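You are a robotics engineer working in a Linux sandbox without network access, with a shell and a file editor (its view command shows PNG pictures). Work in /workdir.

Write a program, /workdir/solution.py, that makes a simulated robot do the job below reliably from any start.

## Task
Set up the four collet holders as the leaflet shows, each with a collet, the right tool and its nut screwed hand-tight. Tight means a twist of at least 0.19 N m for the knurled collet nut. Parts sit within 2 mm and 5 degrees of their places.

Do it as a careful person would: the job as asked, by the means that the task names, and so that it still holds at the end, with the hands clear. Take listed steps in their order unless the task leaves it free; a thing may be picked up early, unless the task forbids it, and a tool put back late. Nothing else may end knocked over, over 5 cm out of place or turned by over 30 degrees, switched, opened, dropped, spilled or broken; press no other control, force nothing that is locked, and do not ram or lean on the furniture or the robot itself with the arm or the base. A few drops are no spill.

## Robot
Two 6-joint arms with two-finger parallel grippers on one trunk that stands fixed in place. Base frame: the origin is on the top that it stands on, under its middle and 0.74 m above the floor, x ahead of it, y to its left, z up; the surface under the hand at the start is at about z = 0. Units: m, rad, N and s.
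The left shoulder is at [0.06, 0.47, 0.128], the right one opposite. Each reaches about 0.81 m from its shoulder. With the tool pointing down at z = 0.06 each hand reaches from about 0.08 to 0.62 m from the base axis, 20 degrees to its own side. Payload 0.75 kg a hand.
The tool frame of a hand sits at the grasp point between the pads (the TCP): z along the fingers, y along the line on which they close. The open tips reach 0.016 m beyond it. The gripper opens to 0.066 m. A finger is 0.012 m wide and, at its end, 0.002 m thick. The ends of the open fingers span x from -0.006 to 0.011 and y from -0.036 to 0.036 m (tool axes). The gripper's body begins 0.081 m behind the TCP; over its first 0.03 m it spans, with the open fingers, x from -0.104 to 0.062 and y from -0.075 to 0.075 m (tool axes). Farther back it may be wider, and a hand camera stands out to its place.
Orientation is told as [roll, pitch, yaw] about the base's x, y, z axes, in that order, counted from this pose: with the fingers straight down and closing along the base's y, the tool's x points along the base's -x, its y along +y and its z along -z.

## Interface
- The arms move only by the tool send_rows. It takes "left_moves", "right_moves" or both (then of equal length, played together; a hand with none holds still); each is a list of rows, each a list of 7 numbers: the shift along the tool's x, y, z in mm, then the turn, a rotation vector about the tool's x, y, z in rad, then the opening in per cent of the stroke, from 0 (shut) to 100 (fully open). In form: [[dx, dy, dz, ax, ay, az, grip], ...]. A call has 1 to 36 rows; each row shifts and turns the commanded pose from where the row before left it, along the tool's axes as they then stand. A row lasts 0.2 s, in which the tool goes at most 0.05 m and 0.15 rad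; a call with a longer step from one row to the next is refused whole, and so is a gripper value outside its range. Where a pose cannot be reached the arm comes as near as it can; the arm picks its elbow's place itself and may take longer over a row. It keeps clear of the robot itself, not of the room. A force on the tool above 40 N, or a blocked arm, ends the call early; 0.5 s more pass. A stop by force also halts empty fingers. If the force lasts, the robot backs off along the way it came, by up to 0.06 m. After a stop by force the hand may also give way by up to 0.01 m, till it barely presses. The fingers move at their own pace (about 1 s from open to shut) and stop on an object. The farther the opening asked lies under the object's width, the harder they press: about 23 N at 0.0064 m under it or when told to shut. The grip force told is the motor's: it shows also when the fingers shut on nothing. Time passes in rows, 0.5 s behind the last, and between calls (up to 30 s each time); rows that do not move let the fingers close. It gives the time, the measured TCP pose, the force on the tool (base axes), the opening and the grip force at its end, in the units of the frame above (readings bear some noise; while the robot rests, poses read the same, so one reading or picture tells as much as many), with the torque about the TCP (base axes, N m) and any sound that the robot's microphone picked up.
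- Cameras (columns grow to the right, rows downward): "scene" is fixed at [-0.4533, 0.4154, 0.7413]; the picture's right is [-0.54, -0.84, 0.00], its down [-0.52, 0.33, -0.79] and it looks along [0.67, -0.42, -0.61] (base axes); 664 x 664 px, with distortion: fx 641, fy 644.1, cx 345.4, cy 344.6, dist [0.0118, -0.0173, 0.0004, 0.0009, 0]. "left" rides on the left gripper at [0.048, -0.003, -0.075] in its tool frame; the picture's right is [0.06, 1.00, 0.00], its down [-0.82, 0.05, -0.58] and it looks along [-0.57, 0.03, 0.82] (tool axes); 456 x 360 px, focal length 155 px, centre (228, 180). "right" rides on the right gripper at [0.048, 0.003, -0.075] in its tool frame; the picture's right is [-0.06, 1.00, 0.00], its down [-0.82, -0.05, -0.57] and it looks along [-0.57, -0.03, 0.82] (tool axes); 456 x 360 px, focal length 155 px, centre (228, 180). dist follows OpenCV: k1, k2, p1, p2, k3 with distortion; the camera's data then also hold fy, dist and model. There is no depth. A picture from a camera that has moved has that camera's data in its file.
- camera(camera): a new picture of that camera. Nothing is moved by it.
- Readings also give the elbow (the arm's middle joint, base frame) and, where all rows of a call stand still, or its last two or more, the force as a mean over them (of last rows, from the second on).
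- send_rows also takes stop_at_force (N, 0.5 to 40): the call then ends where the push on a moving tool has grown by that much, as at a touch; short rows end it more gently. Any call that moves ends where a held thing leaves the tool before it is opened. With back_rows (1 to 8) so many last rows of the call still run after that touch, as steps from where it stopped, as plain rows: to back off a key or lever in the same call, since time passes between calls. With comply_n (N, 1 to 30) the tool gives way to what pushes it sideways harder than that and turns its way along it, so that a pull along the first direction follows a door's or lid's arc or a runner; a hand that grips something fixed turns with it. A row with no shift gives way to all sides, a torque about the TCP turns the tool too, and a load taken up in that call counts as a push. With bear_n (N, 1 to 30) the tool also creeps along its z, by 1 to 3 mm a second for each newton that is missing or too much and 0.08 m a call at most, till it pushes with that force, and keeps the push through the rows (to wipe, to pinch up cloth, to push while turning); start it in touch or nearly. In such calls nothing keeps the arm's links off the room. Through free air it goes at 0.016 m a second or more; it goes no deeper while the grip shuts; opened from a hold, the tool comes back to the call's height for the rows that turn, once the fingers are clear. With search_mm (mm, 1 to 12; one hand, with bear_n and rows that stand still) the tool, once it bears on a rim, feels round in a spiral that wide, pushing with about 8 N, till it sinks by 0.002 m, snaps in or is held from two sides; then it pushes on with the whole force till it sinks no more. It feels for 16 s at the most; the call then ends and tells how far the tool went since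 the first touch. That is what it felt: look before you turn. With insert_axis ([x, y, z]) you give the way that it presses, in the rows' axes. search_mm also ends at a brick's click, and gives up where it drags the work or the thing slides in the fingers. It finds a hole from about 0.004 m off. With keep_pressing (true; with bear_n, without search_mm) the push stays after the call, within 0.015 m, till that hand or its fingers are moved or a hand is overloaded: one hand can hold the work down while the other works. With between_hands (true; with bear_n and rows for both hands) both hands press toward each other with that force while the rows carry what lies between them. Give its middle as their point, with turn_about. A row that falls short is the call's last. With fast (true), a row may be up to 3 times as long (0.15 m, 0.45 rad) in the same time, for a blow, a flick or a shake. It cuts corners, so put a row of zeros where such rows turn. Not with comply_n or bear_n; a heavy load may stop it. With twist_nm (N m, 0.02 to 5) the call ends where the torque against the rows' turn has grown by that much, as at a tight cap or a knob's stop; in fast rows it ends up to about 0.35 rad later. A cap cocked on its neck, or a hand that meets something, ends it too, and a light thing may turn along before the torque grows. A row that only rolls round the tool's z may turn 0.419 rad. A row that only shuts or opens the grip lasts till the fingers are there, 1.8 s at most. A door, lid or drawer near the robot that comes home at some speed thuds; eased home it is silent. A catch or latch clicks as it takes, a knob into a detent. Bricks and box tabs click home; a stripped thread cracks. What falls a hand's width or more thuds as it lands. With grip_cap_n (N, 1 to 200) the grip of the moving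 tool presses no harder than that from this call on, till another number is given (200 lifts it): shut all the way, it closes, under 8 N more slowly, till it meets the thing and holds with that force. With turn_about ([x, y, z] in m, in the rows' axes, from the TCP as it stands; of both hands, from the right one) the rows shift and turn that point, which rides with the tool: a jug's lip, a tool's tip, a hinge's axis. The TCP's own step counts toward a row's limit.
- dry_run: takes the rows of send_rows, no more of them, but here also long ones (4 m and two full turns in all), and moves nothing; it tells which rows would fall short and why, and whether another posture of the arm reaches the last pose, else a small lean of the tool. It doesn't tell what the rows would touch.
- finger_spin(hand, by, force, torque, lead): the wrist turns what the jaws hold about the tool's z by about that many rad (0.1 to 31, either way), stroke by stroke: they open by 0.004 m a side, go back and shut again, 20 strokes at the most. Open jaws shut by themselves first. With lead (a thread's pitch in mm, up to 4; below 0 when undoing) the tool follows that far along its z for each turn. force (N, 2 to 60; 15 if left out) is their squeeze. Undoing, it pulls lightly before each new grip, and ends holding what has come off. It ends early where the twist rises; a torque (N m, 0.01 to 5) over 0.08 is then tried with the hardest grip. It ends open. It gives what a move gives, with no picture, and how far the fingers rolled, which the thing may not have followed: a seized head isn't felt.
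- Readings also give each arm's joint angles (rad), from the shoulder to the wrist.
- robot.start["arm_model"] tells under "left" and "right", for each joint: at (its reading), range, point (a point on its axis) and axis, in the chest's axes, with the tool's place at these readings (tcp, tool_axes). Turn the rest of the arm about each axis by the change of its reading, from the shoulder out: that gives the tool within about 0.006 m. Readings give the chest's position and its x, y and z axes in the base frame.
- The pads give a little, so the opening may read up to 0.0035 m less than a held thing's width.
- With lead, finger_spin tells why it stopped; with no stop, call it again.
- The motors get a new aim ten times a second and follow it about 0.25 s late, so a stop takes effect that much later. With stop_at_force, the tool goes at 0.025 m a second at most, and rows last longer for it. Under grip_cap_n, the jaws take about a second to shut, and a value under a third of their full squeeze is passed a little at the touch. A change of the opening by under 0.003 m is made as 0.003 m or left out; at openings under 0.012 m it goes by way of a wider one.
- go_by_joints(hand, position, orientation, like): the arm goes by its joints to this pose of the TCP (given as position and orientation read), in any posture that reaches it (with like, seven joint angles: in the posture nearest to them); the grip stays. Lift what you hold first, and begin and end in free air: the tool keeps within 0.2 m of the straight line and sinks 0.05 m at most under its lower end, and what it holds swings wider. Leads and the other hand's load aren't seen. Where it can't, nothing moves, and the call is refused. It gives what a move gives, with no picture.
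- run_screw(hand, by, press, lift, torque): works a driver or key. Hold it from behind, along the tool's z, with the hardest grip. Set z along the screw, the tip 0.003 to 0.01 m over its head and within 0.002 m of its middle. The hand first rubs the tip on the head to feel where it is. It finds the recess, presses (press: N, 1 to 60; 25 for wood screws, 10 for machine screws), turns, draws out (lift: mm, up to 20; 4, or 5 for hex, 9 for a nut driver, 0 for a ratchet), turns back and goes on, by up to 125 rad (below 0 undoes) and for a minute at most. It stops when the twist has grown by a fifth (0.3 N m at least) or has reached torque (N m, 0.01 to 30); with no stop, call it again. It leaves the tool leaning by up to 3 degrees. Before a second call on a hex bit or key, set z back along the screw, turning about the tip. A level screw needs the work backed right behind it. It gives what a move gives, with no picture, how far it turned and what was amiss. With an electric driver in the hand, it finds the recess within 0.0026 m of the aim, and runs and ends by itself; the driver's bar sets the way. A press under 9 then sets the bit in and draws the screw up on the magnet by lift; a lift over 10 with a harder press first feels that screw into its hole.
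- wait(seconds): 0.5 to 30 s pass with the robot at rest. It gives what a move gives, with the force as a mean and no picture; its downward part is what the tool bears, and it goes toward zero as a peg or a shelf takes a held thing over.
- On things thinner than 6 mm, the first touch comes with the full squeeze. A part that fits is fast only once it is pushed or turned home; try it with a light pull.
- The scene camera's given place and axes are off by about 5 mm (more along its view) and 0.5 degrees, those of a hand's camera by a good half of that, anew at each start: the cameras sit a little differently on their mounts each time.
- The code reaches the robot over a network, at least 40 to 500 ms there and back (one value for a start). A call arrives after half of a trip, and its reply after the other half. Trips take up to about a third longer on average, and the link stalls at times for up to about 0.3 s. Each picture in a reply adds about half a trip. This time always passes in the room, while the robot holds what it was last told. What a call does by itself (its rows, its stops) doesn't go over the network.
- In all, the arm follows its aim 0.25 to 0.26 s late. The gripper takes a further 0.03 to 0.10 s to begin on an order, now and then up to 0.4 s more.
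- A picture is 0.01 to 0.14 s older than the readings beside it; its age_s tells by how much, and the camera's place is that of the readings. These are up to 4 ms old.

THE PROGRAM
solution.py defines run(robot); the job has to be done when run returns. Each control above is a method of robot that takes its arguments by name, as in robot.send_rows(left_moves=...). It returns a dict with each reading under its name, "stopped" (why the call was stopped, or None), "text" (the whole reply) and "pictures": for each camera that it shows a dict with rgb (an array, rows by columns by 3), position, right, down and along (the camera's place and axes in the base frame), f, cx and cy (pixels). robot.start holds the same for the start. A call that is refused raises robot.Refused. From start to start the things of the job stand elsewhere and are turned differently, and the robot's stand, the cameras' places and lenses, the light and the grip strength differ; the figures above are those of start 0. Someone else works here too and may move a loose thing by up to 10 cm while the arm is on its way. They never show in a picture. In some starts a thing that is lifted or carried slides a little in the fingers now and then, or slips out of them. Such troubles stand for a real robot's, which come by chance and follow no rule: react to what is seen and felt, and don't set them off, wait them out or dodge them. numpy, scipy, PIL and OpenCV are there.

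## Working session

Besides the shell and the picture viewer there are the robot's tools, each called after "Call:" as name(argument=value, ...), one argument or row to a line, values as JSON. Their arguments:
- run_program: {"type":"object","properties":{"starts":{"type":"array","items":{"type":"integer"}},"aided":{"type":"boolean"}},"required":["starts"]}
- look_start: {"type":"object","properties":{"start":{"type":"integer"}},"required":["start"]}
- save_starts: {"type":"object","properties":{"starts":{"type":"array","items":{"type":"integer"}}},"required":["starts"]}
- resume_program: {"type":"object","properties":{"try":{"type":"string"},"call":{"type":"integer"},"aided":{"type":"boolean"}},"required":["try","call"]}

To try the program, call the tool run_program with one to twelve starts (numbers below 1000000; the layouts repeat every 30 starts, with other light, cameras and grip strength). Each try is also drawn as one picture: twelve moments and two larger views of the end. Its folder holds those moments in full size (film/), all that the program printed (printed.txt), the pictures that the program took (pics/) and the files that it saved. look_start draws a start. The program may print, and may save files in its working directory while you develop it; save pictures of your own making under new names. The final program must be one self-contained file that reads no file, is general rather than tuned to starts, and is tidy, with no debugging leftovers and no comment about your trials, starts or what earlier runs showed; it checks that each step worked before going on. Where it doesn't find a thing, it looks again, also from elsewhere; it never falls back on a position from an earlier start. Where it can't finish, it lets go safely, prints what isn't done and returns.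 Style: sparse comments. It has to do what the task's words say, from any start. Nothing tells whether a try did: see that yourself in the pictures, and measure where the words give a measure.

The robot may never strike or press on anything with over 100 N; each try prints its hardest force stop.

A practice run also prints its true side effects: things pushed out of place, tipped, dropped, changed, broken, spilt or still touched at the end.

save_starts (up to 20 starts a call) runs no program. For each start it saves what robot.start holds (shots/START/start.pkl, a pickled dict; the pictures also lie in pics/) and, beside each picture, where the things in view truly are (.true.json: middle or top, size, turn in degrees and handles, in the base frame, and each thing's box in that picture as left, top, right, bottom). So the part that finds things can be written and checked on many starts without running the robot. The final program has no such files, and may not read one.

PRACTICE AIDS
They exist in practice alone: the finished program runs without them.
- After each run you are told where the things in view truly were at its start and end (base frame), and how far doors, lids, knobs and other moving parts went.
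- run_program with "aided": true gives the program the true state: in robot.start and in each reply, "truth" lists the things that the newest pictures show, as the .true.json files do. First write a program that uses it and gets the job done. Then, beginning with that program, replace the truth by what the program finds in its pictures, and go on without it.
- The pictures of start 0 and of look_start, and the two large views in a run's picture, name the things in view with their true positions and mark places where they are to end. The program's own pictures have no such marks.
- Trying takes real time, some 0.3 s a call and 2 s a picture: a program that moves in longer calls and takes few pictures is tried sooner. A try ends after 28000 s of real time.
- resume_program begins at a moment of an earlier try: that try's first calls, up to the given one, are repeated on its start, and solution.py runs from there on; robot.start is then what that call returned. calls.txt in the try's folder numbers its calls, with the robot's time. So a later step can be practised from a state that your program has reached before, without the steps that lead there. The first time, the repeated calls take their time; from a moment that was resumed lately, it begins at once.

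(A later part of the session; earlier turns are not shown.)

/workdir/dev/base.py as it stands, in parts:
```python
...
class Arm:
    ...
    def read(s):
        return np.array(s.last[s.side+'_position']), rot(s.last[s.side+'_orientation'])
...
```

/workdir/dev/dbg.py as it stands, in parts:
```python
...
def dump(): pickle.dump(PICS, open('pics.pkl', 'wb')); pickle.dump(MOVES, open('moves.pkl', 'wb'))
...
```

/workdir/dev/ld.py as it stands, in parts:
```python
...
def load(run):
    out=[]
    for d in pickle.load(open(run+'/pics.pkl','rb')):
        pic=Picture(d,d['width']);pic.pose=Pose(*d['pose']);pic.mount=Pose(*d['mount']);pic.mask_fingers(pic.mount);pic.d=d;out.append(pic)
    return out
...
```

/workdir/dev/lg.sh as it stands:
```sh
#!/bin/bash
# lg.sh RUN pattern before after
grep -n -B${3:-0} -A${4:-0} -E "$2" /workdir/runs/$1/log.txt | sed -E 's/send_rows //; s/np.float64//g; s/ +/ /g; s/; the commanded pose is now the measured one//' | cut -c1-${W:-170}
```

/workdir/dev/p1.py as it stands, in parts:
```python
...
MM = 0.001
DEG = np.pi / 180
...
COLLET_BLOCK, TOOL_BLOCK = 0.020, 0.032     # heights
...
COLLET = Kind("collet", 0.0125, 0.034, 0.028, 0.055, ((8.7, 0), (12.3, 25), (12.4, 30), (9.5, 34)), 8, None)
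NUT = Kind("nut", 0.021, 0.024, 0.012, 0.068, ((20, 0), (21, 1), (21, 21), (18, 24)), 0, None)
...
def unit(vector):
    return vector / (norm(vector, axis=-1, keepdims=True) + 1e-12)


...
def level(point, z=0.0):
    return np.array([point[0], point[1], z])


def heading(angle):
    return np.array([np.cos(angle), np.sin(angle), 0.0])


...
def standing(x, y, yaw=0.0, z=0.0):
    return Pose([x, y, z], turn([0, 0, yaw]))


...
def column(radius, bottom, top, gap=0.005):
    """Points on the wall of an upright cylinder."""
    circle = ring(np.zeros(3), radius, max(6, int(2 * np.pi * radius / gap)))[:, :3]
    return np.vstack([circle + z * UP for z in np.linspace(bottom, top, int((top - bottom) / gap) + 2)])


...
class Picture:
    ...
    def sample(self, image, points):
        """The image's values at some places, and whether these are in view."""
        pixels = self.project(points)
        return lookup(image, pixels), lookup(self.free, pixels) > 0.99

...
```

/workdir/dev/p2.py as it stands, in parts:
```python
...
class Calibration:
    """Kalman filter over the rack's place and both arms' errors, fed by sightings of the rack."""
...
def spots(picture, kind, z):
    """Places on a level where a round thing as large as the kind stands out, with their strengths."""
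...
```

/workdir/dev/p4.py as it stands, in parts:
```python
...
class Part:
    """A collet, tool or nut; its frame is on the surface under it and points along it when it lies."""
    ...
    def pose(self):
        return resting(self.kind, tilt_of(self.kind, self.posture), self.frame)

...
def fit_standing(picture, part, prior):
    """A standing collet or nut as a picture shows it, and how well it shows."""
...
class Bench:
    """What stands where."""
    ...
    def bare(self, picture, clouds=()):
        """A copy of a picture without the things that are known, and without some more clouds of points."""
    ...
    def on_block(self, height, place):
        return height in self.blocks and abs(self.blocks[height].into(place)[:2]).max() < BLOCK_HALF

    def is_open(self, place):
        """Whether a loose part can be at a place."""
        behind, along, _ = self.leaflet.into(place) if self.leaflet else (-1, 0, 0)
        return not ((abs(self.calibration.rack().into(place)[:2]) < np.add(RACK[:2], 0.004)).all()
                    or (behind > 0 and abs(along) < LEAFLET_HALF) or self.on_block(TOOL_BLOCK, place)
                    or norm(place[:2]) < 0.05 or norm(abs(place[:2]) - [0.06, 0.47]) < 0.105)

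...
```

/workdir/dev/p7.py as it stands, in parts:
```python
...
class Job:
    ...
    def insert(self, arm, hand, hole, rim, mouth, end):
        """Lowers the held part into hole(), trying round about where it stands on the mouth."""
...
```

```bash
cd /workdir && for r in 2:brown 18:brown 29:gold; do n=${r%%:*}; k=${r##*:}; echo "== $r"; awk "/^PLAN $k/{f=1} f&&/^ERR/{print; exit} f" runs/019_start$n/log.txt | grep -E "TRUTH over|BLOCKED|lower z (8|9)|ERR|HOLD" | sed -E 's/ +/ /g; s/tilt \[.*//' | cut -c1-100 | tail -32; done
```

```text
== 2:brown
HOLD brown countersink 0.0 score 0.20
HOLD brown countersink 0.0 score 0.25
TRUTH over countersink centre-mine [ 0.67 -0.25 -0.52] tilt 1 mine 0 at [0.286, 0.009, 0.131]
 lower z 92.9 push 0.9 off [-0.88 -0.26] 
 lower z 92.9 push 3.9 off [0.04 0.48] 
 lower z 89.9 push 3.9 off [1.98 0.89] 
 lower z 89.2 push 6.2 off [2.24 1.45] 
BLOCKED at 0.08922114680022988
HOLD brown countersink 0.0 score 0.29
TRUTH over countersink centre-mine [-0.46 -1.18 -0.64] tilt 1 mine 1 at [0.287, 0.009, 0.132]
 lower z 89.4 push 0.0 off [-0.9 -0.1] 
 lower z 89.4 push 3.0 off [-0.9 -0.1] 
 lower z 88.8 push 5.4 off [-1.03 0.86] 
 lower z 88.8 push 8.4 off [-0.59 1.81] 
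BLOCKED at 0.08883742144936232
HOLD brown countersink -0.5 score 0.17
TRUTH over countersink centre-mine [ 0.55 -1.81 -0. ] tilt 4 mine 1 at [0.284, 0.008, 0.131]
 lower z 93.4 push 1.9 off [-0.43 0.98] 
 lower z 88.5 push 0.0 off [-0.15 0.36] 
 lower z 88.7 push 3.2 off [-0.24 0.15] 
 lower z 89.8 push 7.3 off [0.27 0.03] 
 lower z 88.2 push 8.7 off [ 0.1 -0.34] 
 lower z 89.2 push 12.7 off [ 0.37 -0.37] 
BLOCKED at 0.08916301432016913
HOLD brown countersink -0.5 score 0.16
TRUTH over countersink centre-mine [-0.16 -1.93 0.11] tilt 3 mine 0 at [0.284, 0.01, 0.132]
 lower z 91.3 push 0.0 off [1.06 0.22] 
 lower z 90.3 push 2.0 off [ 0.93 -1.33] 
 lower z 86.4 push 1.1 off [-1.07 1.21] 
 lower z 82.2 push 0.0 off [-1.01 1.35] 
HOLD brown countersink -0.2 score 0.15
ERR brown countersink right lean 0 [-1.12 -2.7 ] 
== 18:brown
HOLD brown countersink 0.0 score 0.52
HOLD brown countersink 0.8 score 0.10
HOLD brown countersink 0.8 score 0.14
TRUTH over countersink centre-mine [0.74 0.66 0.78] tilt 3 mine 1 at [0.285, -0.089, 0.132]
 lower z 91.9 push 0.1 off [0.55 0.84] 
 lower z 91.0 push 2.3 off [0.81 0.82] 
 lower z 88.3 push 2.6 off [-0.12 0.55] 
 lower z 87.7 push 5.0 off [0.14 1.49] 
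BLOCKED at 0.08772449724432527
HOLD brown countersink -0.5 score 0.18
TRUTH over countersink centre-mine [-0.26 0.37 0.89] tilt 3 mine 0 at [0.287, -0.089, 0.133]
 lower z 95.3 push 2.7 off [1.31 1.96] 
 lower z 91.5 push 1.8 off [-0.9 0.77] 
 lower z 89.2 push 2.6 off [-0.36 0.15] 
 lower z 87.2 push 3.6 off [0.57 0.71] 
 lower z 85.5 push 4.9 off [1.34 2.01] 
BLOCKED at 0.08554125462892176
HOLD brown countersink -3.5 score 0.22
TRUTH over countersink centre-mine [-0.61 0.59 0.31] tilt 2 mine 0 at [0.283, -0.09, 0.132]
 lower z 92.8 push 0.6 off [-0.02 0.28] 
 lower z 90.3 push 1.1 off [-0.05 -0.75] 
 lower z 86.8 push 0.6 off [ 0.06 -0.57] 
 lower z 82.4 push 0.0 off [-0.08 -0.8 ] 
HOLD brown countersink -3.5 score 0.17
ERR brown countersink right lean 0 [-1.16 0.34] 
== 29:gold
HOLD gold twist drill 0.2 score 0.06
HOLD gold twist drill -0.2 score 0.06
HOLD gold twist drill 0.2 score -0.04
TRUTH over twist drill centre-mine [-0.26 -0.45 0.84] tilt 0 mine 0 at [0.285, 0.04, 0.138]
 lower z 90.3 push 0.0 off [-1.35 0.26] 
 lower z 88.6 push 1.3 off [ 0.49 -1.13] 
 lower z 89.3 push 5.0 off [2.18 0.05] 
 lower z 87.7 push 6.4 off [2.36 0.45] 
BLOCKED at 0.0877132924404909
HOLD gold twist drill 0.0 score -0.11
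TRUTH over twist drill centre-mine [ 0.7 -0.64 0.64] tilt 1 mine 0 at [0.288, 0.04, 0.137]
 lower z 89.2 push 0.0 off [ 0.73 -1.58] 
 lower z 88.4 push 2.1 off [ 0.49 -0.85] 
 lower z 88.5 push 5.3 off [ 0.83 -0.08] 
 lower z 88.8 push 8.5 off [ 1.31 -0.35] 
BLOCKED at 0.08877801379048414
HOLD gold twist drill 0.0 score -0.09
TRUTH over twist drill centre-mine [-0.28 -0.99 0.96] tilt 1 mine 1 at [0.283, 0.039, 0.138]
 lower z 90.5 push 0.0 off [ 1.15 -0.87] 
 lower z 87.6 push 0.0 off [0.33 0.05] 
 lower z 84.6 push 0.0 off [0.59 0.66] 
 lower z 83.7 push 2.1 off [0.41 1.72] 
 lower z 80.9 push 2.3 off [0.13 1.04] 
HOLD gold twist drill 0.0 score 0.01
ERR gold twist drill right lean 10 [-1.06 -0.22] 
```

```bash
cd /workdir && python3 dev/an10.py 019 nut | sed -E 's/ +/ /g; s/\[ /[/g' | cut -c1-130 | head -50; W=130 dev/lg.sh 019_start5 'TROUBLE nut' 8 0 | grep -E "PLAN|fit frame|TRUTH|TROUBLE" | head -30
```

```text
11 nut 0 0.94[2.5 1.1 0. ] 0.83[0.6 -0.5 -0.9] 0.81[-0.7 -0.2 -0.3] zerr -0.5 0.4 0.7 over [-1.7 0.2 -1.1] 
11 nut 0 0.69[2.9 -1.1 -0.8] 0.54[0.2 1.2 -0.1] 0.49[-0.7 -0.1 -0.6] zerr 0.5 0.6 1.2 over [-2. -0.3 -0.7] 
11 nut -10 0.77[0.5 -0.5 -0.5] 0.66[-0.3 0.4 0. ] 0.53[-0.3 -0.1 -0.6] zerr 0.4 0.4 1.0 over [0.1 -0.7 0.9] 
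11 nut 0 0.69[0.5 -0.1 -0.3] 0.61[-0.1 -0.4 -0.5] 0.49[0.6 0.7 0.2] zerr 0.3 0.8 0.6 over [1.5 -0.1 -0. ] 
16 nut 0 0.90[-0.3 -1.6 0.6] 0.85[0.1 0.3 -0.9] 0.86[0.5 0.3 -0.3] zerr -0.8 0.1 0.4 over [-0.8 -0.2 -0. ] 
16 nut -10 0.87[0.4 -1.9 1.2] 0.73[-0.7 -0.5 -0.8] 0.69[-0.3 -1.8 -0.9] zerr -1.5 -0.7 0.2 over [-1.2 -0.4 -0.2] 
16 nut 0 0.91[0.2 -0. 1.1] 0.88[0. -1. -0.8] 0.87[-0.1 -0. -0.5] zerr -1.4 -0.6 -0.1 over [0.8 0.2 -0.6] 
16 nut 0 0.64[-2.1 -1.2 -0.2] 0.52[0.5 -0.7 -0.5] 0.48[-0.1 0.6 0.2] zerr 0.1 0.6 0.4 over [-1.3 0.2 -0.5] 
18 nut -10 0.81[2.1 2.6 2.1] 0.74[-0.4 -0.2 -0.7] 0.72[-0.1 -1.5 0.5] zerr -2.2 -1.4 -1.9 over [0.6 -0.3 -1.3] 
18 nut -10 0.86[1.8 2. 0.1] 0.70[0.7 0.4 -0.6] 0.67[-0.1 0.5 -0.1] zerr -0.8 -0.2 -0.1 over [-0.7 -0.4 0.8] 
18 nut 0 0.75[2.2 1.8 1. ] 0.62[-0. 0.1 -0.9] 0.58[0.5 0.2 -0.5] zerr -1.2 -0.3 0.1 over [-0.9 -0.3 -0.2] 
18 nut 0 0.77[3.3 1.5 0.6] 0.62[-0.7 0.2 -0.8] 0.59[0.3 0. -0.4] zerr -0.9 -0.1 0.3 over [-1.7 -0.4 0.2] 
19 nut -10 0.75[-0. 0.7 0.9] 0.83[0.3 0.3 -0.6] 0.76[-0.4 -0.3 -0.6] zerr -1.0 -0.4 0.2 over [-1.3 0.2 0.2] 
19 nut 0 0.61[-3.9 4.2 0.5] 0.65[-0.2 -0.2 -0.4] 0.58[0.8 0. -0.4] zerr -0.6 -0.2 0.1 over [-0.7 0.7 -0.1] 
19 nut 0 0.62[-2.8 -1.6 -1.1] 0.63[0. -0.4 0.1] 0.62[-0.2 -1.1 -0.7] zerr 1.0 0.9 1.6 over [0.3 -0.8 0.8] 
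19 nut 0 0.70[0.1 -3.2 -1.9] 0.51[-0.3 -0.5 -0.2] 0.57[1.5 -0.4 -0.5] zerr 1.5 1.8 2.3 over [-0.5 0.4 -0.1] 
2 nut 0 0.92[-2.3 1.6 1.7] 0.83[0.3 0.5 -1.5] 0.79[-0.6 -0.2 -0.1] zerr -2.2 -0.7 -0.7 over [-0.7 -0.2 -1. ] 
2 nut 0 0.93[-2. 0.5 2.3] 0.89[0.6 -0. -0.5] 0.87[-1.4 1.8 -0.6] zerr -2.5 -2.0 -1.4 over [0.6 -0.9 -1.6] 
2 nut 0 0.91[-3.6 1.3 1.7] 0.83[-0.2 0.3 -0.5] 0.82[-0.2 -0.9 0.1] zerr -2.1 -1.6 -1.6 over [-0.6 -0.6 -0.6] 
2 nut 0 0.78[-2.8 -2.2 1.1] 0.62[0.2 0.1 -0.8] 0.53[1. 1.4 0.3] zerr -1.6 -0.8 -1.1 over [0.4 0.2 0. ] 
24 nut 0 0.71[-0.8 -1.9 -0.8] 0.59[0.9 0.3 -0.1] 0.49[0.7 -0. -0.3] zerr 0.5 0.6 1.0 over [-1.3 -0.8 -0.7] 
24 nut 0 0.73[-0.3 0.2 -0.6] 0.56[0. -0.8 -1.4] 0.48[0.7 0.2 -0.3] zerr 0.2 1.6 1.6 over [-0.6 -0. -1.2] 
24 nut 0 0.73[0.7 -0.6 -2. ] 0.62[0.5 -0.1 -0.7] 0.52[-0.1 -1.3 -0.5] zerr 1.1 1.8 2.3 over [-1.4 -0.4 -0.1] 
28 nut 0 0.75[0.5 -0.1 0.8] 0.80[-0.1 -0. -0.7] 0.75[-0.4 0.2 -1. ] zerr -0.9 -0.2 0.8 over [-0.1 -0.1 0.2] 
28 nut 0 0.82[0.7 0.1 1.6] 0.78[-0.4 0.3 -1.6] 0.75[-0.2 -0.2 -0.7] zerr -1.5 0.1 0.7 over [-0.3 -0.2 0.2] 
28 nut 0 0.75[1. -0.2 1.6] 0.60[0.1 0.5 -0.8] 0.56[-0.7 -0.2 -0.9] zerr -2.2 -1.4 -0.5 over [-0.3 -0. -0.3] 
28 nut -10 0.87[0. 1.8 1. ] 0.75[0.2 0.3 0.2] 0.74[0.1 -2. -0.5] zerr -1.4 -1.6 -1.1 over [-1.7 0.4 -0.7] 
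29 nut 0 0.92[2.9 0.4 1.4] 0.90[0.7 -0.2 -0.6] 0.89[0.1 -0.4 0.1] zerr -1.5 -1.0 -1.1 over [0.3 -0.9 -1.6] 
29 nut 0 0.89[3.9 1.9 1.9] 0.83[0.4 0.3 -1.2] 0.82[-0.8 -1. 0.5] zerr -2.1 -1.0 -1.5 over [-1.1 -0.8 -0.1] 
29 nut 0 0.93[3.7 2.4 1.1] 0.86[-0.6 -0. -0.9] 0.83[-0.3 -0.8 0.2] zerr -1.2 -0.3 -0.5 over [0. -0.3 -0.7] 
29 nut 0 0.75[3.3 -0. 0.8] 0.70[0.7 0.3 -0.5] 0.62[-0.5 1.1 1.2] zerr -1.1 -0.7 -0.8 over [-0.9 -0.2 -0.2] 
3 nut 0 0.90[0.5 0.6 -0.2] 0.85[0.7 -1.2 1. ] 0.85[-0.3 0.7 -1. ] zerr 0.2 -0.7 0.3 over [-0.3 1.6 -1.4] 
3 nut 0 0.95[0.7 -1.8 0.3] 0.85[0.4 0.6 -1.6] 0.79[0.4 -0.7 0.1] zerr -0.5 1.1 1.0 over [-0.7 -0.6 -0.8] 
3 nut 0 0.77[0.7 -1.5 -0.9] 0.63[0.9 0.1 -0.7] 0.58[-1. 0.8 -0.3] zerr 0.3 0.9 1.3 over [-1.5 -1. -0.1] 
3 nut 0 0.85[2.3 -0.5 0.3] 0.67[0.3 -1.2 -1.5] 0.56[-0.1 0.6 0.2] zerr -0.5 1.0 0.8 over [-0.8 -1.1 0.3] 
5 nut 0 0.92[1.2 0.5 1.1] 0.87[0.1 0.4 -1. ] 0.89[-0.2 -0. 0. ] zerr -1.7 -0.7 -0.7 over [1.5 0. -2.2] 
5 nut 0 0.92[1.1 0.5 1.7] 0.88[-0.3 -0.1 -1.5] 0.83[-0.8 0.1 0.3] zerr -2.0 -0.5 -0.9 over [0.3 -0. 0. ] 
5 nut 0 0.69[2.1 -2.8 0.2] 0.49[1.2 -0.5 -0.9] 0.45[1.1 0.6 0.2] zerr -0.6 0.3 0.3 over [-0.4 0.2 0.4] 
6 nut 0 0.72[-0.3 0. 2.6] 0.75[-0.4 -0.4 -0.7] 0.61[1.6 1.1 -1.6] zerr -3.2 -2.5 -0.9 over [-0.5 0.1 -0.6] 
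6 nut 0 0.68[-2.2 -2.8 0.9] 0.58[0.2 0.1 -0.8] 0.60[1.1 -0.5 0. ] zerr -1.2 -0.4 -0.4 over [-0.8 -0.1 1. ] 
6 nut 0 0.71[-1.6 -2.7 -0.1] 0.59[-0.2 0.6 -0. ] 0.57[0.5 0. -0.4] zerr -0.4 -0.4 0.0 over [-1.2 0.4 0.8] 
8 nut 0 0.84[-1.9 -1.9 1.4] 0.84[0.5 0.1 -0.5] 0.84[0.8 -0.3 0. ] zerr -1.5 -0.9 -1.0 over [0.5 0.5 0.4] 
8 nut 0 0.84[-2.6 -1.1 2.1] 0.85[0.5 0.1 -1.4] 0.84[-0.1 -0.2 -0.1] zerr -2.3 -0.9 -0.8 over [0.2 0.6 -0.7] 
8 nut 0 0.74[1.2 -3.7 -0.4] 0.63[0.3 -0.2 -0.8] 0.57[0.8 0.6 -0.1] zerr 0.3 1.1 1.2 over [-0.8 -0.5 -0.8] 
8 nut 0 0.87[0.5 -0.6 1.9] 0.81[-0.5 -0.9 -1.1] 0.80[-0.3 -0.2 0.3] zerr -1.8 -0.7 -1.0 over [-1.1 -0.4 -1. ] 
551-PLAN nut 0 left posture 0 stop None lean -0 at [142.48 180.72 0.39] take [-0.93 0. 0. ] put [27.23 0. 0. ] gaps 34 28
553- fit frame pic 423 score 0.93 seen 67 x [-15.88 7.44 1.23] sd [0.15 0.29 0.85]
554-TRUTH located 1 knurled collet nut centre-mine [-5.08 3.27 -1.63] tilt 0 mine 0 at [0.124, 0.187, 0.012]
557- fit frame pic 426 score 0.04 seen 68 x [-2.56 3.48 -2.46] sd [0.52 1.22 1.73]
558:TROUBLE nut 0 the nut is not between the fingers
921-TRUTH tight knurled collet nut centre-mine [-0.94 -0. 0. ] tilt 0 mine 0 at [0.285, -0.04, 0.08]
922-PLAN nut 3 right posture 0 stop None lean 30 at [209.59 -75.63 0.29] take [-69.65 0. -30. ] put [-42.95 0. -30. ] gaps 26 28
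924- fit frame pic 711 score 0.56 seen 67 x [ 1.18 0.33 -0.36] sd [0.5 0.15 0.67]
925-TRUTH located 1 knurled collet nut centre-mine [-1.06 1.63 0.07] tilt 0 mine 0 at [0.212, -0.078, 0.012]
928- fit frame pic 714 score 0.42 seen 68 x [-0.09 -0.09 0.69] sd [0.54 0.19 0.31]
929:TROUBLE nut 3 the nut is not between the fingers
955-PLAN nut 3 right posture 0 stop None lean 30 at [209.5 -75.66 0.22] take [-69.66 0. -30. ] put [-42.95 0. -30. ] gaps 26 28
957- fit frame pic 755 score 0.53 seen 67 x [1.51 0.07 0.01] sd [0.57 0.17 0.68]
958-TRUTH located 1 knurled collet nut centre-mine [-1.3 1.91 -0.23] tilt 0 mine 0 at [0.212, -0.078, 0.012]
961- fit frame pic 758 score 0.37 seen 67 x [-0.24 -0.25 -0.34] sd [0.57 0.23 0.31]
962:TROUBLE nut 3 the nut is not between the fingers
988-PLAN nut 3 right posture 0 stop None lean 30 at [210.21 -75.32 0.23] take [-69.59 0. -30. ] put [-42.95 0. -30. ] gaps 26 28
990- fit frame pic 799 score 0.49 seen 67 x [ 1.19 -0.16 -0.14] sd [0.55 0.17 0.67]
991-TRUTH located 1 knurled collet nut centre-mine [-1.69 1.81 -0.09] tilt 0 mine 0 at [0.212, -0.078, 0.012]
994- fit frame pic 802 score 0.42 seen 67 x [-0.66 -0.21 0.23] sd [0.58 0.21 0.31]
995:TROUBLE nut 3 the nut is not between the fingers
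1021-PLAN nut 3 right posture 0 stop None lean 30 at [210.08 -74.49 0.18] take [-69.65 0. -30. ] put [-42.95 0. -30. ] gaps 26 28
1023- fit frame pic 843 score 0.49 seen 67 x [ 1.42 -0.98 0.08] sd [0.56 0.17 0.68]
1024-TRUTH located 1 knurled collet nut centre-mine [-1.79 1.8 -0.26] tilt 0 mine 0 at [0.212, -0.078, 0.012]
1028- fit frame pic 847 score 0.43 seen 68 x [-0.55 -0.24 -0.55] sd [0.54 0.18 0.31]
1029:TROUBLE nut 3 the nut is not between the fingers
1055-PLAN nut 3 right posture 0 stop None lean 30 at [209.8 -74.8 0.2] take [-69.67 0. -30. ] put [-42.95 0. -30. ] gaps 26 28
1057- fit frame pic 888 score 0.51 seen 67 x [ 1.45 -0.56 -0.01] sd [0.55 0.17 0.68]
1058-TRUTH located 1 knurled collet nut centre-mine [-1.54 1.68 -0.18] tilt 0 mine 0 at [0.212, -0.078, 0.012]
1061- fit frame pic 891 score 0.41 seen 68 x [-0.42 0.63 0.63] sd [0.56 0.19 0.3 ]
```

```bash
cd /workdir && cat dev/cl.py dev/ld.py dev/sheet.py; python3 - <<'E'
import cv2,numpy as np
ims=[cv2.imread('runs/019_start5/f%03d.jpg'%n) for n in (423,426,711,714)]+[cv2.imread('runs/019_start6/f%03d.jpg'%n) for n in ()]
ims=[i[60:480,200:720] for i in ims]
cv2.imwrite('v/a.png',np.vstack([np.hstack(ims[:2]),np.hstack(ims[2:])]))
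E
```

```text
import sys;sys.path.insert(0,'/workdir/dev')
import pickle,cv2,numpy as np
from plot import grid
# cl.py run:n,n run:n,n ... env B=cx,cy,rx,ry,f,cols
import os
cx,cy,rx,ry,f,cols=eval(os.environ.get('B','228,160,35,70,4,6'))
ims=[]
for a in sys.argv[1:]:
    run,ns=a.split(':');D={d['n']:d for d in pickle.load(open(f'/workdir/runs/{run}/pics.pkl','rb'))}
    for n in ns.split(','):
        im=D[int(n)]['rgb'][...,::-1];im=(255*(im/255)**.7).astype(np.uint8)
        im=cv2.resize(im[max(0,cy-ry):cy+ry,cx-rx:cx+rx],None,fx=f,fy=f,interpolation=cv2.INTER_CUBIC).copy();cv2.putText(im,run[9:]+':'+n,(2,14),0,.5,(0,255,0));ims.append(im)
grid(ims,cols,'/workdir/v/a.png')
import sys,pickle,glob,time; sys.path.insert(0,'/workdir/dev')
from p3 import *
from t1 import show
from plot import grid
def load(run):
    out=[]
    for d in pickle.load(open(run+'/pics.pkl','rb')):
        pic=Picture(d,d['width']);pic.pose=Pose(*d['pose']);pic.mount=Pose(*d['mount']);pic.mask_fingers(pic.mount);pic.d=d;out.append(pic)
    return out
def crop(pic,c,r=45,f=4,gamma=.8):
    im=np.clip(pic.d['rgb'][...,::-1],0,255);im=(255*(im/255)**gamma).astype(np.uint8)
    return cv2.warpAffine(im,np.float32([[f,0,(r-c[0])*f],[0,f,(r-c[1])*f]]),(2*r*f,2*r*f),flags=cv2.INTER_CUBIC)
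import sys;sys.path.insert(0,'/workdir/dev')
import cv2,numpy as np
from plot import grid
# sheet.py run n1,n2,.. [x0,y0,x1,y1 in 1x px] [scale] [cols]
run=sys.argv[1];box=eval(sys.argv[3]) if len(sys.argv)>3 else (128,40,328,220);f=float(sys.argv[4]) if len(sys.argv)>4 else 1;cols=int(sys.argv[5]) if len(sys.argv)>5 else 4
ims=[]
for n in sys.argv[2].split(','):
    im=cv2.imread(f'/workdir/runs/{run}/f{int(n):03d}.jpg')[box[1]*2:box[3]*2,box[0]*2:box[2]*2];im=cv2.resize(im,None,fx=f,fy=f,interpolation=cv2.INTER_CUBIC).copy();cv2.putText(im,n,(2,14),0,.5,(0,255,0));ims.append(im)
grid(ims,cols,'/workdir/v/a.png')
```

View /workdir/v/a.png

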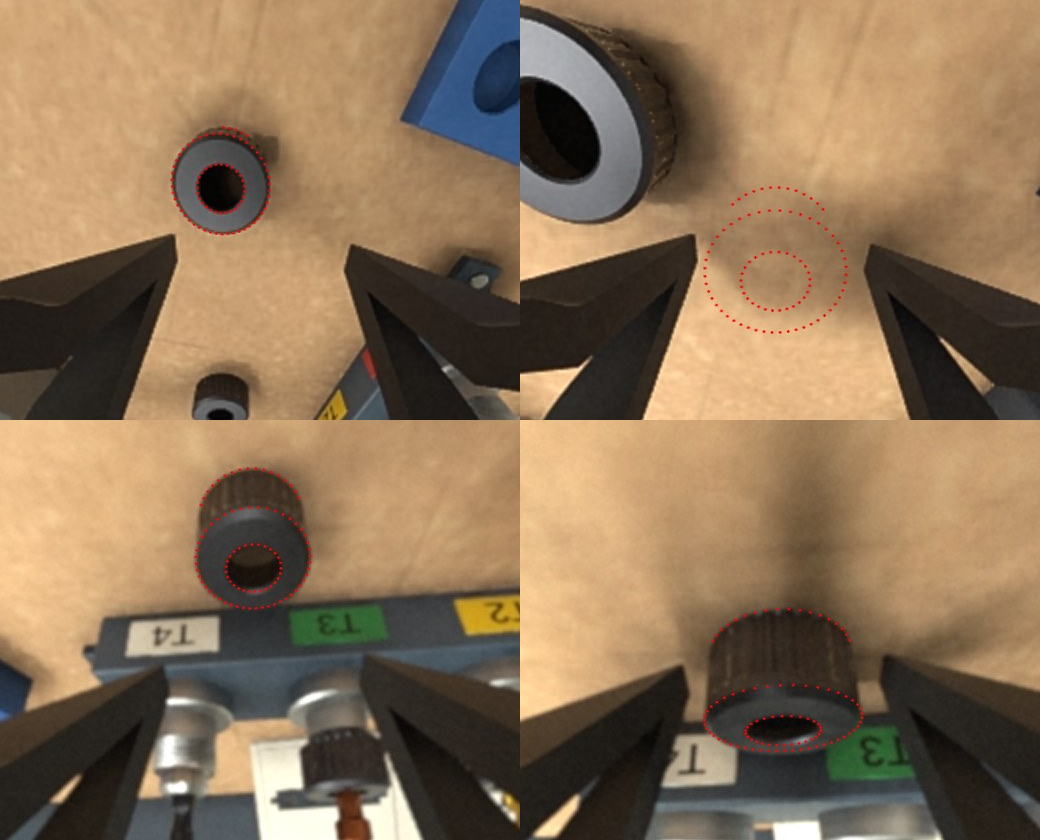

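```bash
cd /workdir && sed -n '1,135p' runs/019_start6/log.txt | grep -vE "fit rack|TRUTH noted (coll|ream|spot|twist|count)" | sed -E 's/send_rows //; s/ +/ /g; s/ sd \[.*//' | cut -c1-120 | sed -n '18,110p' | grep -vE "fit frame.*score 0\.[0-3]"; ls runs/019_start6 | grep -v "^f" | head
```

```text
 #51 r 13 t 109.6 p [ 260.8 -357.8 250.1] F [3.5, 2.9, 4.9] w 0.0661 0.1 tw -0.05 
leaflet (array([365., -80., 0.]), np.float64(-12.0)) rack [182.84 5.37 5.82]
 fit frame pic 52 score 0.88 seen 76 x [1.94 0.03 1.8 0.32]
block 0.032 [ 218. -280. 0.] -10.0 [ 219.94 -279.97 1.8 ]
 fit frame pic 52 score 0.88 seen 119 x [-2.09 2.54 1.49 38.33]
block 0.02 [134. 256. 0.] 0.0 [131.91 258.54 1.49]
 fit frame pic 52 score 0.80 seen 66 x [-14.32 1.05 0.49]
TRUTH noted knurled collet nut centre-mine [-1.74 0.93 -0.49] tilt 0 mine 0 at [0.052, -0.2, 0.012]
 fit frame pic 52 score 0.84 seen 66 x [-9.22 3.42 0.3 ]
TRUTH noted knurled collet nut centre-mine [-0.84 0.56 -0.3 ] tilt 0 mine 0 at [0.02, -0.112, 0.012]
 fit frame pic 52 score 0.43 seen 65 x [-1.86 3.75 -0.19]
 fit frame pic 52 score 0.86 seen 60 x [-9.68 -4.41 0.57]
TRUTH noted knurled collet nut centre-mine [ 0.52 1.36 -0.57] tilt 0 mine 0 at [-0.02, 0.092, 0.012]
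 fit frame pic 52 score 0.91 seen 40 x [-2.54 0.25 0.06]
 fit frame pic 52 score 0.77 seen 40 x [ 3.93 -2.02 0.09]
 fit frame pic 52 score 0.83 seen 40 x [1.51 0.66 0.01]
 fit frame pic 52 score 0.43 seen 37 x [-1.69 -1.84 0.02]
 fit frame pic 52 score 0.46 seen 35 x [-1.26 -0.8 0.05]
 fit frame pic 52 score 0.83 seen 35 x [-2.95 -2.12 0.24]
 fit frame pic 52 score 0.47 seen 35 x [1.08 3.52 0.22]
 #54 r 26 t 123.5 p [ 248.2 -282.1 159. ] F [1.1, 0.2, 3.2] w 0.0661 0.1 tw 0.02 
 fit frame pic 55 score 0.86 seen 119 x [-0.41 0.02 0.18 -0.88]
 #57 r 15 t 129.0 p [ 237.6 -261.5 156.5] F [-1.9, -3.0, -1.0] w 0.0661 0.0 tw 0.03 
 fit frame pic 58 score 0.87 seen 119 x [-0.75 -1.18 -1.27 -1.35]
TOOLS ['gold', 'blac', 'brow', 'silv'] [1.33 2.37]
 #60 r 28 t 137.2 p [ 353.4 -567.7 298. ] F [0.1, 0.4, 3.8] w 0.0661 0.1 tw 0.0 
 #63 r 16 t 142.7 p [ 437. -329.3 274.4] F [11.3, 4.3, 5.5] w 0.0661 0.0 tw -0.02 
 #66 r 14 t 147.8 p [ 364.8 -121.8 273.9] F [9.0, 9.9, 6.4] w 0.0661 0.1 tw 0.0 
 #69 r 18 t 153.7 p [ 52.4 -223. 251.2] F [-0.6, 5.8, 4.4] w 0.0661 0.0 tw -0.01 
 #72 r 32 t 162.5 p [ 294.7 -481. 278.7] F [1.2, 0.9, 1.3] w 0.0661 0.0 tw -0.02 
 #74 l 11 t 166.2 p [366.2 552.3 302.6] F [-3.4, -0.6, -2.4] w 0.0661 0.0 tw -0.03 
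 #77 l 16 t 171.6 p [461.6 307.4 273.5] F [12.9, -3.7, 5.1] w 0.0661 0.1 tw 0.03 
 #80 l 14 t 176.8 p [366. 109.2 273.7] F [-3.3, 5.5, -4.2] w 0.0661 0.1 tw -0.01 
 #83 l 18 t 182.8 p [ 43.7 222.4 252.1] F [-0.4, -6.6, 3.3] w 0.0661 0.1 tw -0.05 
 fit frame pic 84 score 0.43 seen 37 x [-1.69 -1.84 0.02]
 fit frame pic 84 score 0.46 seen 35 x [-1.26 -0.8 0.05]
 fit frame pic 84 score 0.47 seen 35 x [1.08 3.52 0.22]
SEARCH nut 0.54 [538. 99. 0.]
SEARCH nut 0.53 [103. 30. 0.]
 #87 l 17 t 198.0 p [101.4 6.7 65.7] F [-0.3, -0.4, 3.1] w 0.0661 0.0 tw -0.07 
LYING nut score 0.47 [101. 27. 0.] -130.81688194767074
SEARCH nut 0.44 [-131. 462. 0.]
 #105 l 36 t 218.4 p [352.7 581.5 164.9] F [8.1, 2.6, 0.9] w 0.0661 0.0 tw -0.01 
 #106 l 36 t 226.6 p [-120.3 618.7 156.9] F [-3.4, 3.7, 1.0] w 0.0661 0.0 tw 0.06 
 #107 l 12 t 230.1 p [-138.1 491.8 157.8] F [-6.9, 1.8, 0.9] w 0.0661 0.1 tw -0.01 
LYING nut score 0.44 [-119. 438. 0.] 45.83662361046586
SEARCH nut 0.41 [ 604. -240. 0.]
 #110 l 36 t 241.7 p [137.3 684.7 282.1] F [-0.6, -2.1, -2.3] w 0.0661 0.2 tw -0.02 
 #111 l 24 t 247.4 p [302.2 458.6 288.9] F [2.3, 1.0, 0.5] w 0.0661 0.0 tw -0.02 
 #114 r 30 t 254.9 p [ 572.6 -272.1 174.7] F [11.8, 3.8, 7.4] w 0.0661 0.1 stopped in row 27 (right hand): the force on 
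no view [ 0.6 -0.26 0.06]
 #117 r 9 t 258.1 p [ 572.9 -262.6 176. ] F [8.5, 2.5, 6.4] w 0.0661 0.0 stopped in row 5 (right hand): the force on the
no view [ 0.6 -0.26 0.11]
 #120 r 10 t 262.3 p [ 585.7 -246.3 168.4] F [7.5, 6.4, 8.3] w 0.0661 0.1 tw -0.2 {'stops so far': '2, the hardest at 53
LYING nut score 0.45 [ 631. -262. 0.] 0.0
SEARCH nut 0.41 [-86. 420. 0.]
 #123 r 30 t 272.8 p [ 300.1 -490.2 275.9] F [6.7, -0.8, 4.2] w 0.0661 0.0 tw 0.03 {'stops so far': '2, the hardest at 5
 #144 l 36 t 292.1 p [-27.3 294.9 287. ] F [-3.1, -5.0, 2.5] w 0.0661 0.1 tw 0.03 {'stops so far': '2, the hardest at 53
 #145 l 20 t 297.1 p [-111.1 423.6 112.2] F [-0.9, 0.6, 3.0] w 0.0661 0.1 tw -0.04 {'stops so far': '2, the hardest at 5
LYING nut score 0.47 [-119. 440. 0.] 45.83662361046586
calls.txt
log.txt
moves.pkl
pics
pics.pkl
printed.txt
solution.py
```

```bash
cd /workdir && python3 - <<'E'
import pickle,cv2,numpy as np
D=pickle.load(open('runs/019_start6/pics.pkl','rb'))
print([(d['n'],d['side'][0]) for d in D if d['n']<150])
D={d['n']:d for d in D}
ims=[D[n]['rgb'][...,::-1] for n in (88,121,67,81)]
s=cv2.imread('shots/6/pics/000_scene.png')
cv2.imwrite('v/a.png',np.hstack([np.vstack([np.hstack(ims[:2]),np.hstack(ims[2:])]),cv2.resize(s,(720,720))]))
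E
```

```text
[(5, 'l'), (8, 'l'), (11, 'l'), (14, 'l'), (17, 'l'), (20, 'l'), (23, 'l'), (26, 'l'), (31, 'r'), (34, 'r'), (37, 'r'), (40, 'r'), (43, 'r'), (46, 'r'), (49, 'r'), (52, 'r'), (55, 'r'), (58, 'r'), (61, 'r'), (64, 'r'), (67, 'r'), (70, 'r'), (75, 'l'), (78, 'l'), (81, 'l'), (84, 'l'), (88, 'l'), (108, 'l'), (121, 'r'), (146, 'l')]
```

View /workdir/v/a.png

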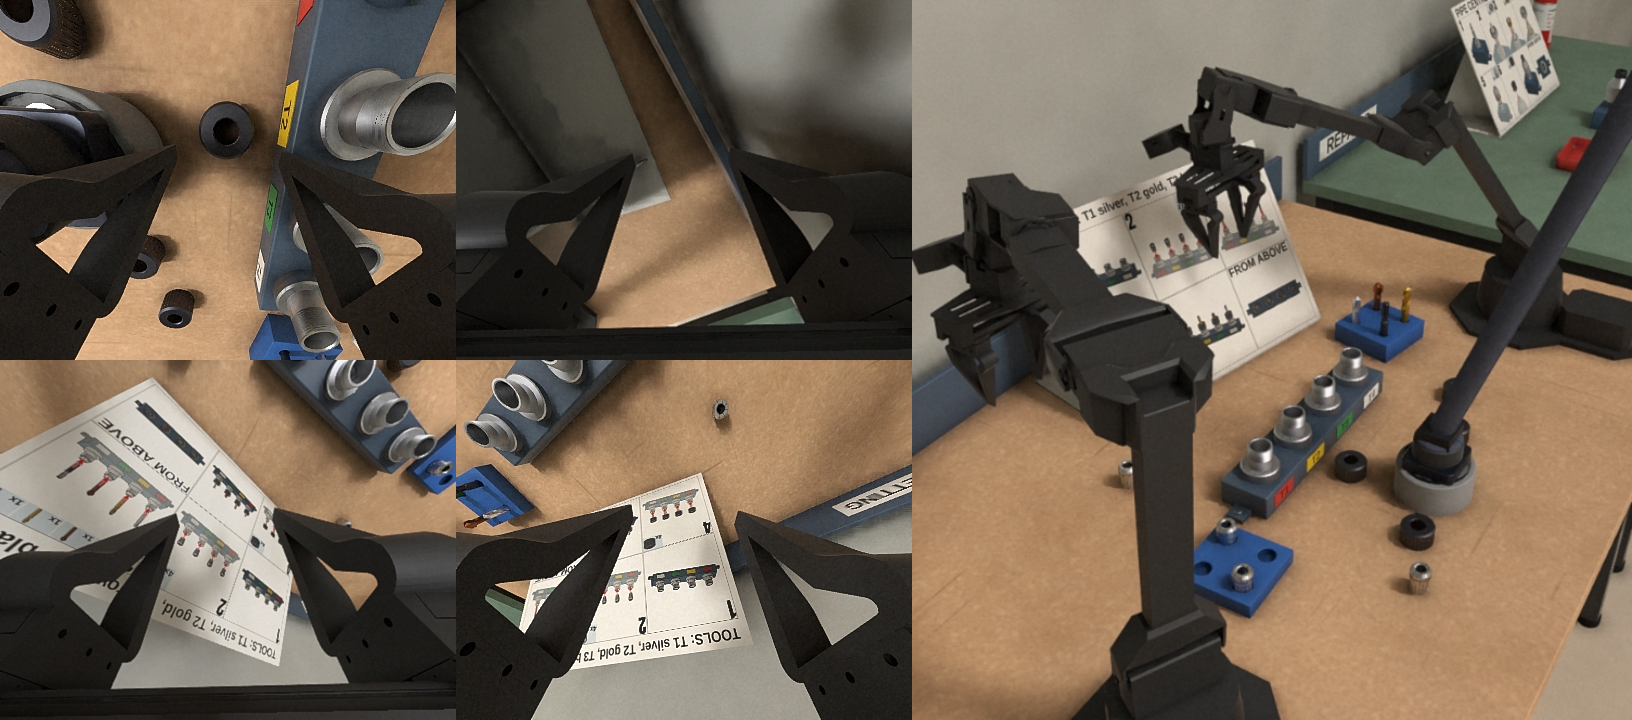

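```bash
cd /workdir && cat > dev/an11.py <<'E'
import json,pickle,cv2,numpy as np
np.set_printoptions(suppress=True,precision=3,linewidth=200)
allp=[]
for n in range(30):
    S=pickle.load(open(f'shots/{n}/start.pkl','rb')); d=S['pictures']['scene']
    T=json.load(open(f'shots/{n}/pics/000_scene.true.json')); T=T if isinstance(T,list) else T.get('things',T)
    R=np.c_[d['right'],d['down'],d['along']];p=np.array(d['position'])
    xs=np.arange(-.3,1.1,.004); out=[]
    for y in (.55,.5,.45,.4,.35,-.35,-.4,-.45):
        P=np.c_[xs,0*xs+y,0*xs]; c=(P-p)@R; uv=c[:,:2]/c[:,2:]*d['f']+[d['cx'],d['cy']]
        ok=(uv>0).all(1)&(uv<660).all(1); col=d['rgb'][uv[ok,1].astype(int),uv[ok,0].astype(int)].astype(float)
        wood=(col[:,0]>1.25*col[:,2])&(col[:,1]>70)
        out.append((xs[ok][wood].min(),xs[ok][wood].max()) if wood.any() else (9,-9))
    out=np.array(out)
    g=lambda k:[t for t in T if k in t['name']]
    rack=g('rack')[0]['centre']; lf=g('leaflet')
    P=np.array([t['centre'] for t in T if t['name'] in('collet','knurled collet nut') or 'block' in t['name']])
    print(n,'rack %.3f %.2f'%tuple(rack[:2]),'leaf',lf and np.array(lf[0]['centre'][:2]),lf and lf[0].get('turn'),'bench %.2f..%.2f'%(out[:,0].min(),out[:,1].max()),'wall-rack %.2f'%(out[:,1].max()-rack[0]),'parts',P[:,:2].min(0),P[:,:2].max(0))
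E
python3 dev/an11.py
```

```text
Traceback (most recent call last):
  File "/workdir/dev/an11.py", line 16, in <module>
    rack=g('rack')[0]['centre']; lf=g('leaflet')
         ~~~~~~~~~^^^
IndexError: list index out of range
```

```bash
cd /workdir && python3 -c "
import json
T=json.load(open('shots/6/pics/000_scene.true.json')); T=T if isinstance(T,list) else T.get('things',T)
for t in T: print({k:v for k,v in t.items() if k!='box'})" | cut -c1-200 | sort -u -k2,3 | head -20
```

```text
{'name': 'collet block', 'centre': [0.136, 0.253, 0.01], 'size': [0.1, 0.1, 0.02], 'yaw': -88.0, 'tilt': 0, 'foot_top_z': [0.0, 0.02]}
{'name': 'collet', 'centre': [0.108, 0.279, 0.027], 'size': [0.025, 0.025, 0.034], 'yaw': -88.0, 'tilt': 0, 'foot_top_z': [0.01, 0.044]}
{'name': 'countersink', 'centre': [0.241, -0.317, 0.044], 'size': [0.016, 0.016, 0.073], 'yaw': -20.0, 'tilt': 0, 'foot_top_z': [0.007, 0.08]}
{'name': 'knurled collet nut', 'centre': [-0.02, 0.092, 0.012], 'size': [0.042, 0.042, 0.024], 'yaw': 97.0, 'tilt': 0, 'foot_top_z': [0.0, 0.024]}
{'name': 'leaflet', 'centre': [0.462, -0.1, 0.133], 'size': [0.42, 0.193, 0.265], 'yaw': -102.0, 'tilt': 0, 'foot_top_z': [0.0, 0.265]}
{'name': 'reamer', 'centre': [0.198, -0.254, 0.048], 'size': [0.012, 0.012, 0.081], 'yaw': 20.0, 'tilt': 0, 'foot_top_z': [0.007, 0.088]}
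{'name': 'spot drill', 'centre': [0.251, -0.264, 0.043], 'size': [0.012, 0.012, 0.072], 'yaw': -100.0, 'tilt': 0, 'foot_top_z': [0.007, 0.079]}
{'name': 'tool block', 'centre': [0.22, -0.285, 0.016], 'size': [0.1, 0.1, 0.032], 'yaw': -100.0, 'tilt': 0, 'foot_top_z': [0.0, 0.032]}
{'name': 'twist drill', 'centre': [0.188, -0.307, 0.05], 'size': [0.012, 0.012, 0.085], 'yaw': -60.0, 'tilt': 0, 'foot_top_z': [0.007, 0.092]}
```

```bash
cd /workdir && python3 - <<'E'
import re
s=open('dev/an11.py').read()
s=s.replace("rack=g('rack')[0]['centre'];","rack=RK[n];").replace("allp=[]","RK=pickle.load(open('dev/racks.pkl','rb'));print(type(RK),RK[0])").replace("lf[0].get('turn')","lf[0].get('yaw')")
open('dev/an11.py','w').write(s)
E
python3 dev/an11.py
```

```text
<class 'list'> [0.2855, 0.05, 0]
0 rack 0.285 0.05 leaf [0.536 0.043] -78.0 bench -0.13..1.10 wall-rack 0.81 parts [ 0.093 -0.263] [0.364 0.364]
1 rack 0.235 0.00 leaf [ 0.492 -0.101] -100.0 bench -0.30..0.67 wall-rack 0.43 parts [-0.028 -0.267] [0.279 0.319]
2 rack 0.285 0.05 leaf [] [] bench -0.09..0.75 wall-rack 0.47 parts [ 0.07  -0.223] [0.399 0.395]
3 rack 0.285 -0.05 leaf [0.554 0.044] -101.0 bench -0.08..0.74 wall-rack 0.45 parts [ 0.138 -0.359] [0.324 0.267]
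4 rack 0.285 0.05 leaf [0.51  0.029] -100.0 bench -0.21..0.78 wall-rack 0.49 parts [ 0.072 -0.224] [0.431 0.377]
5 rack 0.285 0.00 leaf [0.516 0.123] -83.0 bench -0.16..0.74 wall-rack 0.45 parts [ 0.087 -0.291] [0.359 0.357]
6 rack 0.185 0.05 leaf [ 0.462 -0.1  ] -102.0 bench -0.14..0.91 wall-rack 0.73 parts [-0.056 -0.285] [0.337 0.279]
7 rack 0.336 -0.10 leaf [0.607 0.039] -96.0 bench -0.12..0.77 wall-rack 0.44 parts [ 0.172 -0.325] [0.447 0.274]
8 rack 0.336 0.00 leaf [ 0.587 -0.015] -96.0 bench -0.30..0.77 wall-rack 0.43 parts [ 0.191 -0.327] [0.427 0.365]
9 rack 0.336 0.00 leaf [ 0.584 -0.011] -79.0 bench 0.02..1.10 wall-rack 0.76 parts [ 0.148 -0.315] [0.403 0.426]
10 rack 0.336 -0.10 leaf [ 0.535 -0.195] -104.0 bench -0.26..0.85 wall-rack 0.52 parts [ 0.103 -0.398] [0.452 0.18 ]
11 rack 0.336 -0.05 leaf [0.63  0.023] -99.0 bench 0.06..0.74 wall-rack 0.41 parts [ 0.164 -0.337] [0.447 0.297]
12 rack 0.285 -0.05 leaf [ 0.585 -0.093] -83.0 bench -0.12..0.73 wall-rack 0.44 parts [ 0.083 -0.322] [0.393 0.257]
13 rack 0.336 0.00 leaf [0.615 0.097] -104.0 bench -0.27..1.03 wall-rack 0.70 parts [ 0.135 -0.273] [0.437 0.339]
14 rack 0.336 -0.10 leaf [0.576 0.031] -87.0 bench -0.04..0.77 wall-rack 0.44 parts [ 0.097 -0.346] [0.397 0.186]
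15 rack 0.336 -0.10 leaf [ 0.564 -0.022] -80.0 bench -0.11..0.80 wall-rack 0.46 parts [ 0.127 -0.425] [0.311 0.241]
16 rack 0.336 0.05 leaf [ 0.582 -0.006] -85.0 bench -0.04..0.93 wall-rack 0.60 parts [ 0.153 -0.247] [0.38  0.358]
17 rack 0.285 -0.05 leaf [ 0.471 -0.1  ] -92.0 bench 0.00..1.08 wall-rack 0.79 parts [ 0.113 -0.309] [0.42  0.289]
18 rack 0.285 -0.05 leaf [0.485 0.047] -91.0 bench -0.29..0.72 wall-rack 0.44 parts [ 0.069 -0.272] [0.345 0.329]
19 rack 0.285 0.00 leaf [ 0.467 -0.032] -101.0 bench -0.30..0.77 wall-rack 0.49 parts [ 0.014 -0.27 ] [0.457 0.311]
20 rack 0.336 -0.10 leaf [0.584 0.03 ] -111.0 bench -0.10..1.10 wall-rack 0.76 parts [ 0.142 -0.293] [0.379 0.298]
21 rack 0.336 -0.10 leaf [ 0.602 -0.227] -96.0 bench 0.00..0.66 wall-rack 0.33 parts [ 0.182 -0.341] [0.443 0.134]
22 rack 0.235 -0.10 leaf [ 0.522 -0.035] -91.0 bench -0.18..0.76 wall-rack 0.52 parts [ 0.082 -0.385] [0.307 0.222]
23 rack 0.336 0.05 leaf [0.619 0.139] -88.0 bench -0.30..0.82 wall-rack 0.48 parts [ 0.131 -0.18 ] [0.423 0.351]
24 rack 0.285 -0.05 leaf [ 0.546 -0.083] -89.0 bench -0.30..0.79 wall-rack 0.50 parts [ 0.097 -0.315] [0.431 0.324]
25 rack 0.285 -0.05 leaf [0.492 0.039] -83.0 bench -0.30..0.71 wall-rack 0.42 parts [ 0.089 -0.366] [0.341 0.287]
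26 rack 0.285 -0.05 leaf [ 0.449 -0.164] -87.0 bench -0.09..0.60 wall-rack 0.32 parts [ 0.098 -0.33 ] [0.381 0.272]
27 rack 0.336 0.00 leaf [ 0.575 -0.057] -90.0 bench -0.19..0.80 wall-rack 0.46 parts [ 0.123 -0.305] [0.444 0.31 ]
28 rack 0.185 -0.05 leaf [ 0.529 -0.021] -99.0 bench -0.07..0.78 wall-rack 0.59 parts [ 0.112 -0.313] [0.451 0.342]
29 rack 0.285 0.00 leaf [0.554 0.074] -73.0 bench -0.30..0.89 wall-rack 0.61 parts [ 0.083 -0.246] [0.361 0.423]
```

```bash
cd /workdir
cat > dev/t23.py <<'E'
import sys;sys.path.insert(0,'/workdir/dev')
from ld import *
import p2,p3,p4
from p4 import *
for m in (p3,p4): m.trace=m.log=m.say=lambda *a,**k:None
from multiprocessing import Pool
def bench_for(pic,truth0):
    c=Calibration();c.x[:3]=pic.d['rack'];b=Bench(c)
    for t in truth0:
        if t['name']=='leaflet':
            yaw=(t['yaw']+90)*DEG; b.leaflet=standing(*(np.array(t['centre'])-.0965*heading(yaw))[:2],yaw)
        if 'block' in t['name']: b.blocks[TOOL_BLOCK if 'tool' in t['name'] else COLLET_BLOCK]=standing(*t['centre'][:2],t['yaw']*DEG)
    return b
def job(run):
    P=load(run);out=[];known={}
    for pic in P:
        for t in pic.d['truth'] or []:
            if t['name'] in('leaflet','tool block','collet block'): known.setdefault(t['name'],t)
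    for pic in P:
        if pic.width<.06 or not pic.d['truth'] or pic.d['n']<15: continue
        b=bench_for(pic,known.values()); x=pic.d['rack']
        off=level([.1855+.05*round((x[0]-.1855)/.05)-x[0],.05*round(x[1]/.05)-x[1]])
        for kind,z,name in((NUT,.012,'knurled collet nut'),(COLLET,.034,'collet')):
            T=[t for t in pic.d['truth'] if t['name']==name and t['centre'][2]<.04]
            got=set()
            for place,st in spots(b.bare(pic) if BARE else pic,kind,z):
                steep=unit(pic.pose.p-place)[2]
                if steep<.55 or not b.is_open(place): continue
                floor=.01 if b.on_block(COLLET_BLOCK,place) else 0
                part,score=fit_standing(pic,Part(kind,standing(*place[:2],z=floor)),[4*MM,4*MM,MM])
                d=[norm((np.array(t['centre'])-off-part.frame.p)[:2]) for t in T]
                k=int(np.argmin(d)) if d else None; true=bool(d) and d[k]<.011 and (T[k]['tilt']<20 or T[k]['tilt']>160)
                if true: got.add(k)
                near=min(pic.d['truth'],key=lambda t:norm((np.array(t['centre'])-off-part.frame.p)[:2]))
                out.append(dict(run=run,n=pic.d['n'],kind=kind.name,true=true,score=score,st=st,steep=steep,p=part.frame.p,post=part.posture,dist=norm(pic.pose.p-place),near=(near['name'],near['tilt'],norm((np.array(near['centre'])-off-part.frame.p)[:2]))))
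            for k,t in enumerate(T):
                c=np.array(t['centre'])-off
                if k not in got and t['tilt']<20 and unit(pic.pose.p-c)[2]>.6 and pic.sample(pic.light,c+column(kind.radius,-.01,.01))[1].all():
                    out.append(dict(run=run,n=pic.d['n'],kind=kind.name,true=None,p=c,steep=unit(pic.pose.p-c)[2]))
    return out
BARE=False
if __name__=='__main__':
    runs=sorted(glob.glob('runs/019_*')+glob.glob('runs/018_*'))
    R=sum(Pool(8).map(job,runs),[]);pickle.dump(R,open('/tmp/cand.pkl','wb'))
    for kind in('nut','collet'):
        for tr in(True,False):
            s=np.array([r['score'] for r in R if r['kind']==kind and r['true'] is tr]);print(kind,tr,len(s),np.histogram(s,np.arange(0,1.01,.1))[0])
        print(' missed',sum(r['kind']==kind and r['true'] is None for r in R))
E
nproc; time python3 dev/t23.py
```

```text
Shell command timed out.
Tool interaction exceeded 880.0 seconds.
```

```bash

```

```text
(no output)
```

```bash
cd /workdir && pkill -f t23.py; nproc; free -g | head -2; ls -la runs/019_start6/pics.pkl; cat > /tmp/tt.py <<'E'
import sys,time;sys.path.insert(0,'/workdir/dev')
import t23
t=time.time();R=t23.job('runs/019_start3');print(len(R),time.time()-t)
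E
OMP_NUM_THREADS=1 OPENBLAS_NUM_THREADS=1 timeout 200 python3 /tmp/tt.py
```

```text
2
               total        used        free      shared  buff/cache   available
Mem:               3           0           3           0           0           3
-rw-r--r-- 1 agent agent 79701710 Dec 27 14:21 runs/019_start6/pics.pkl
66 8.031682014465332
```

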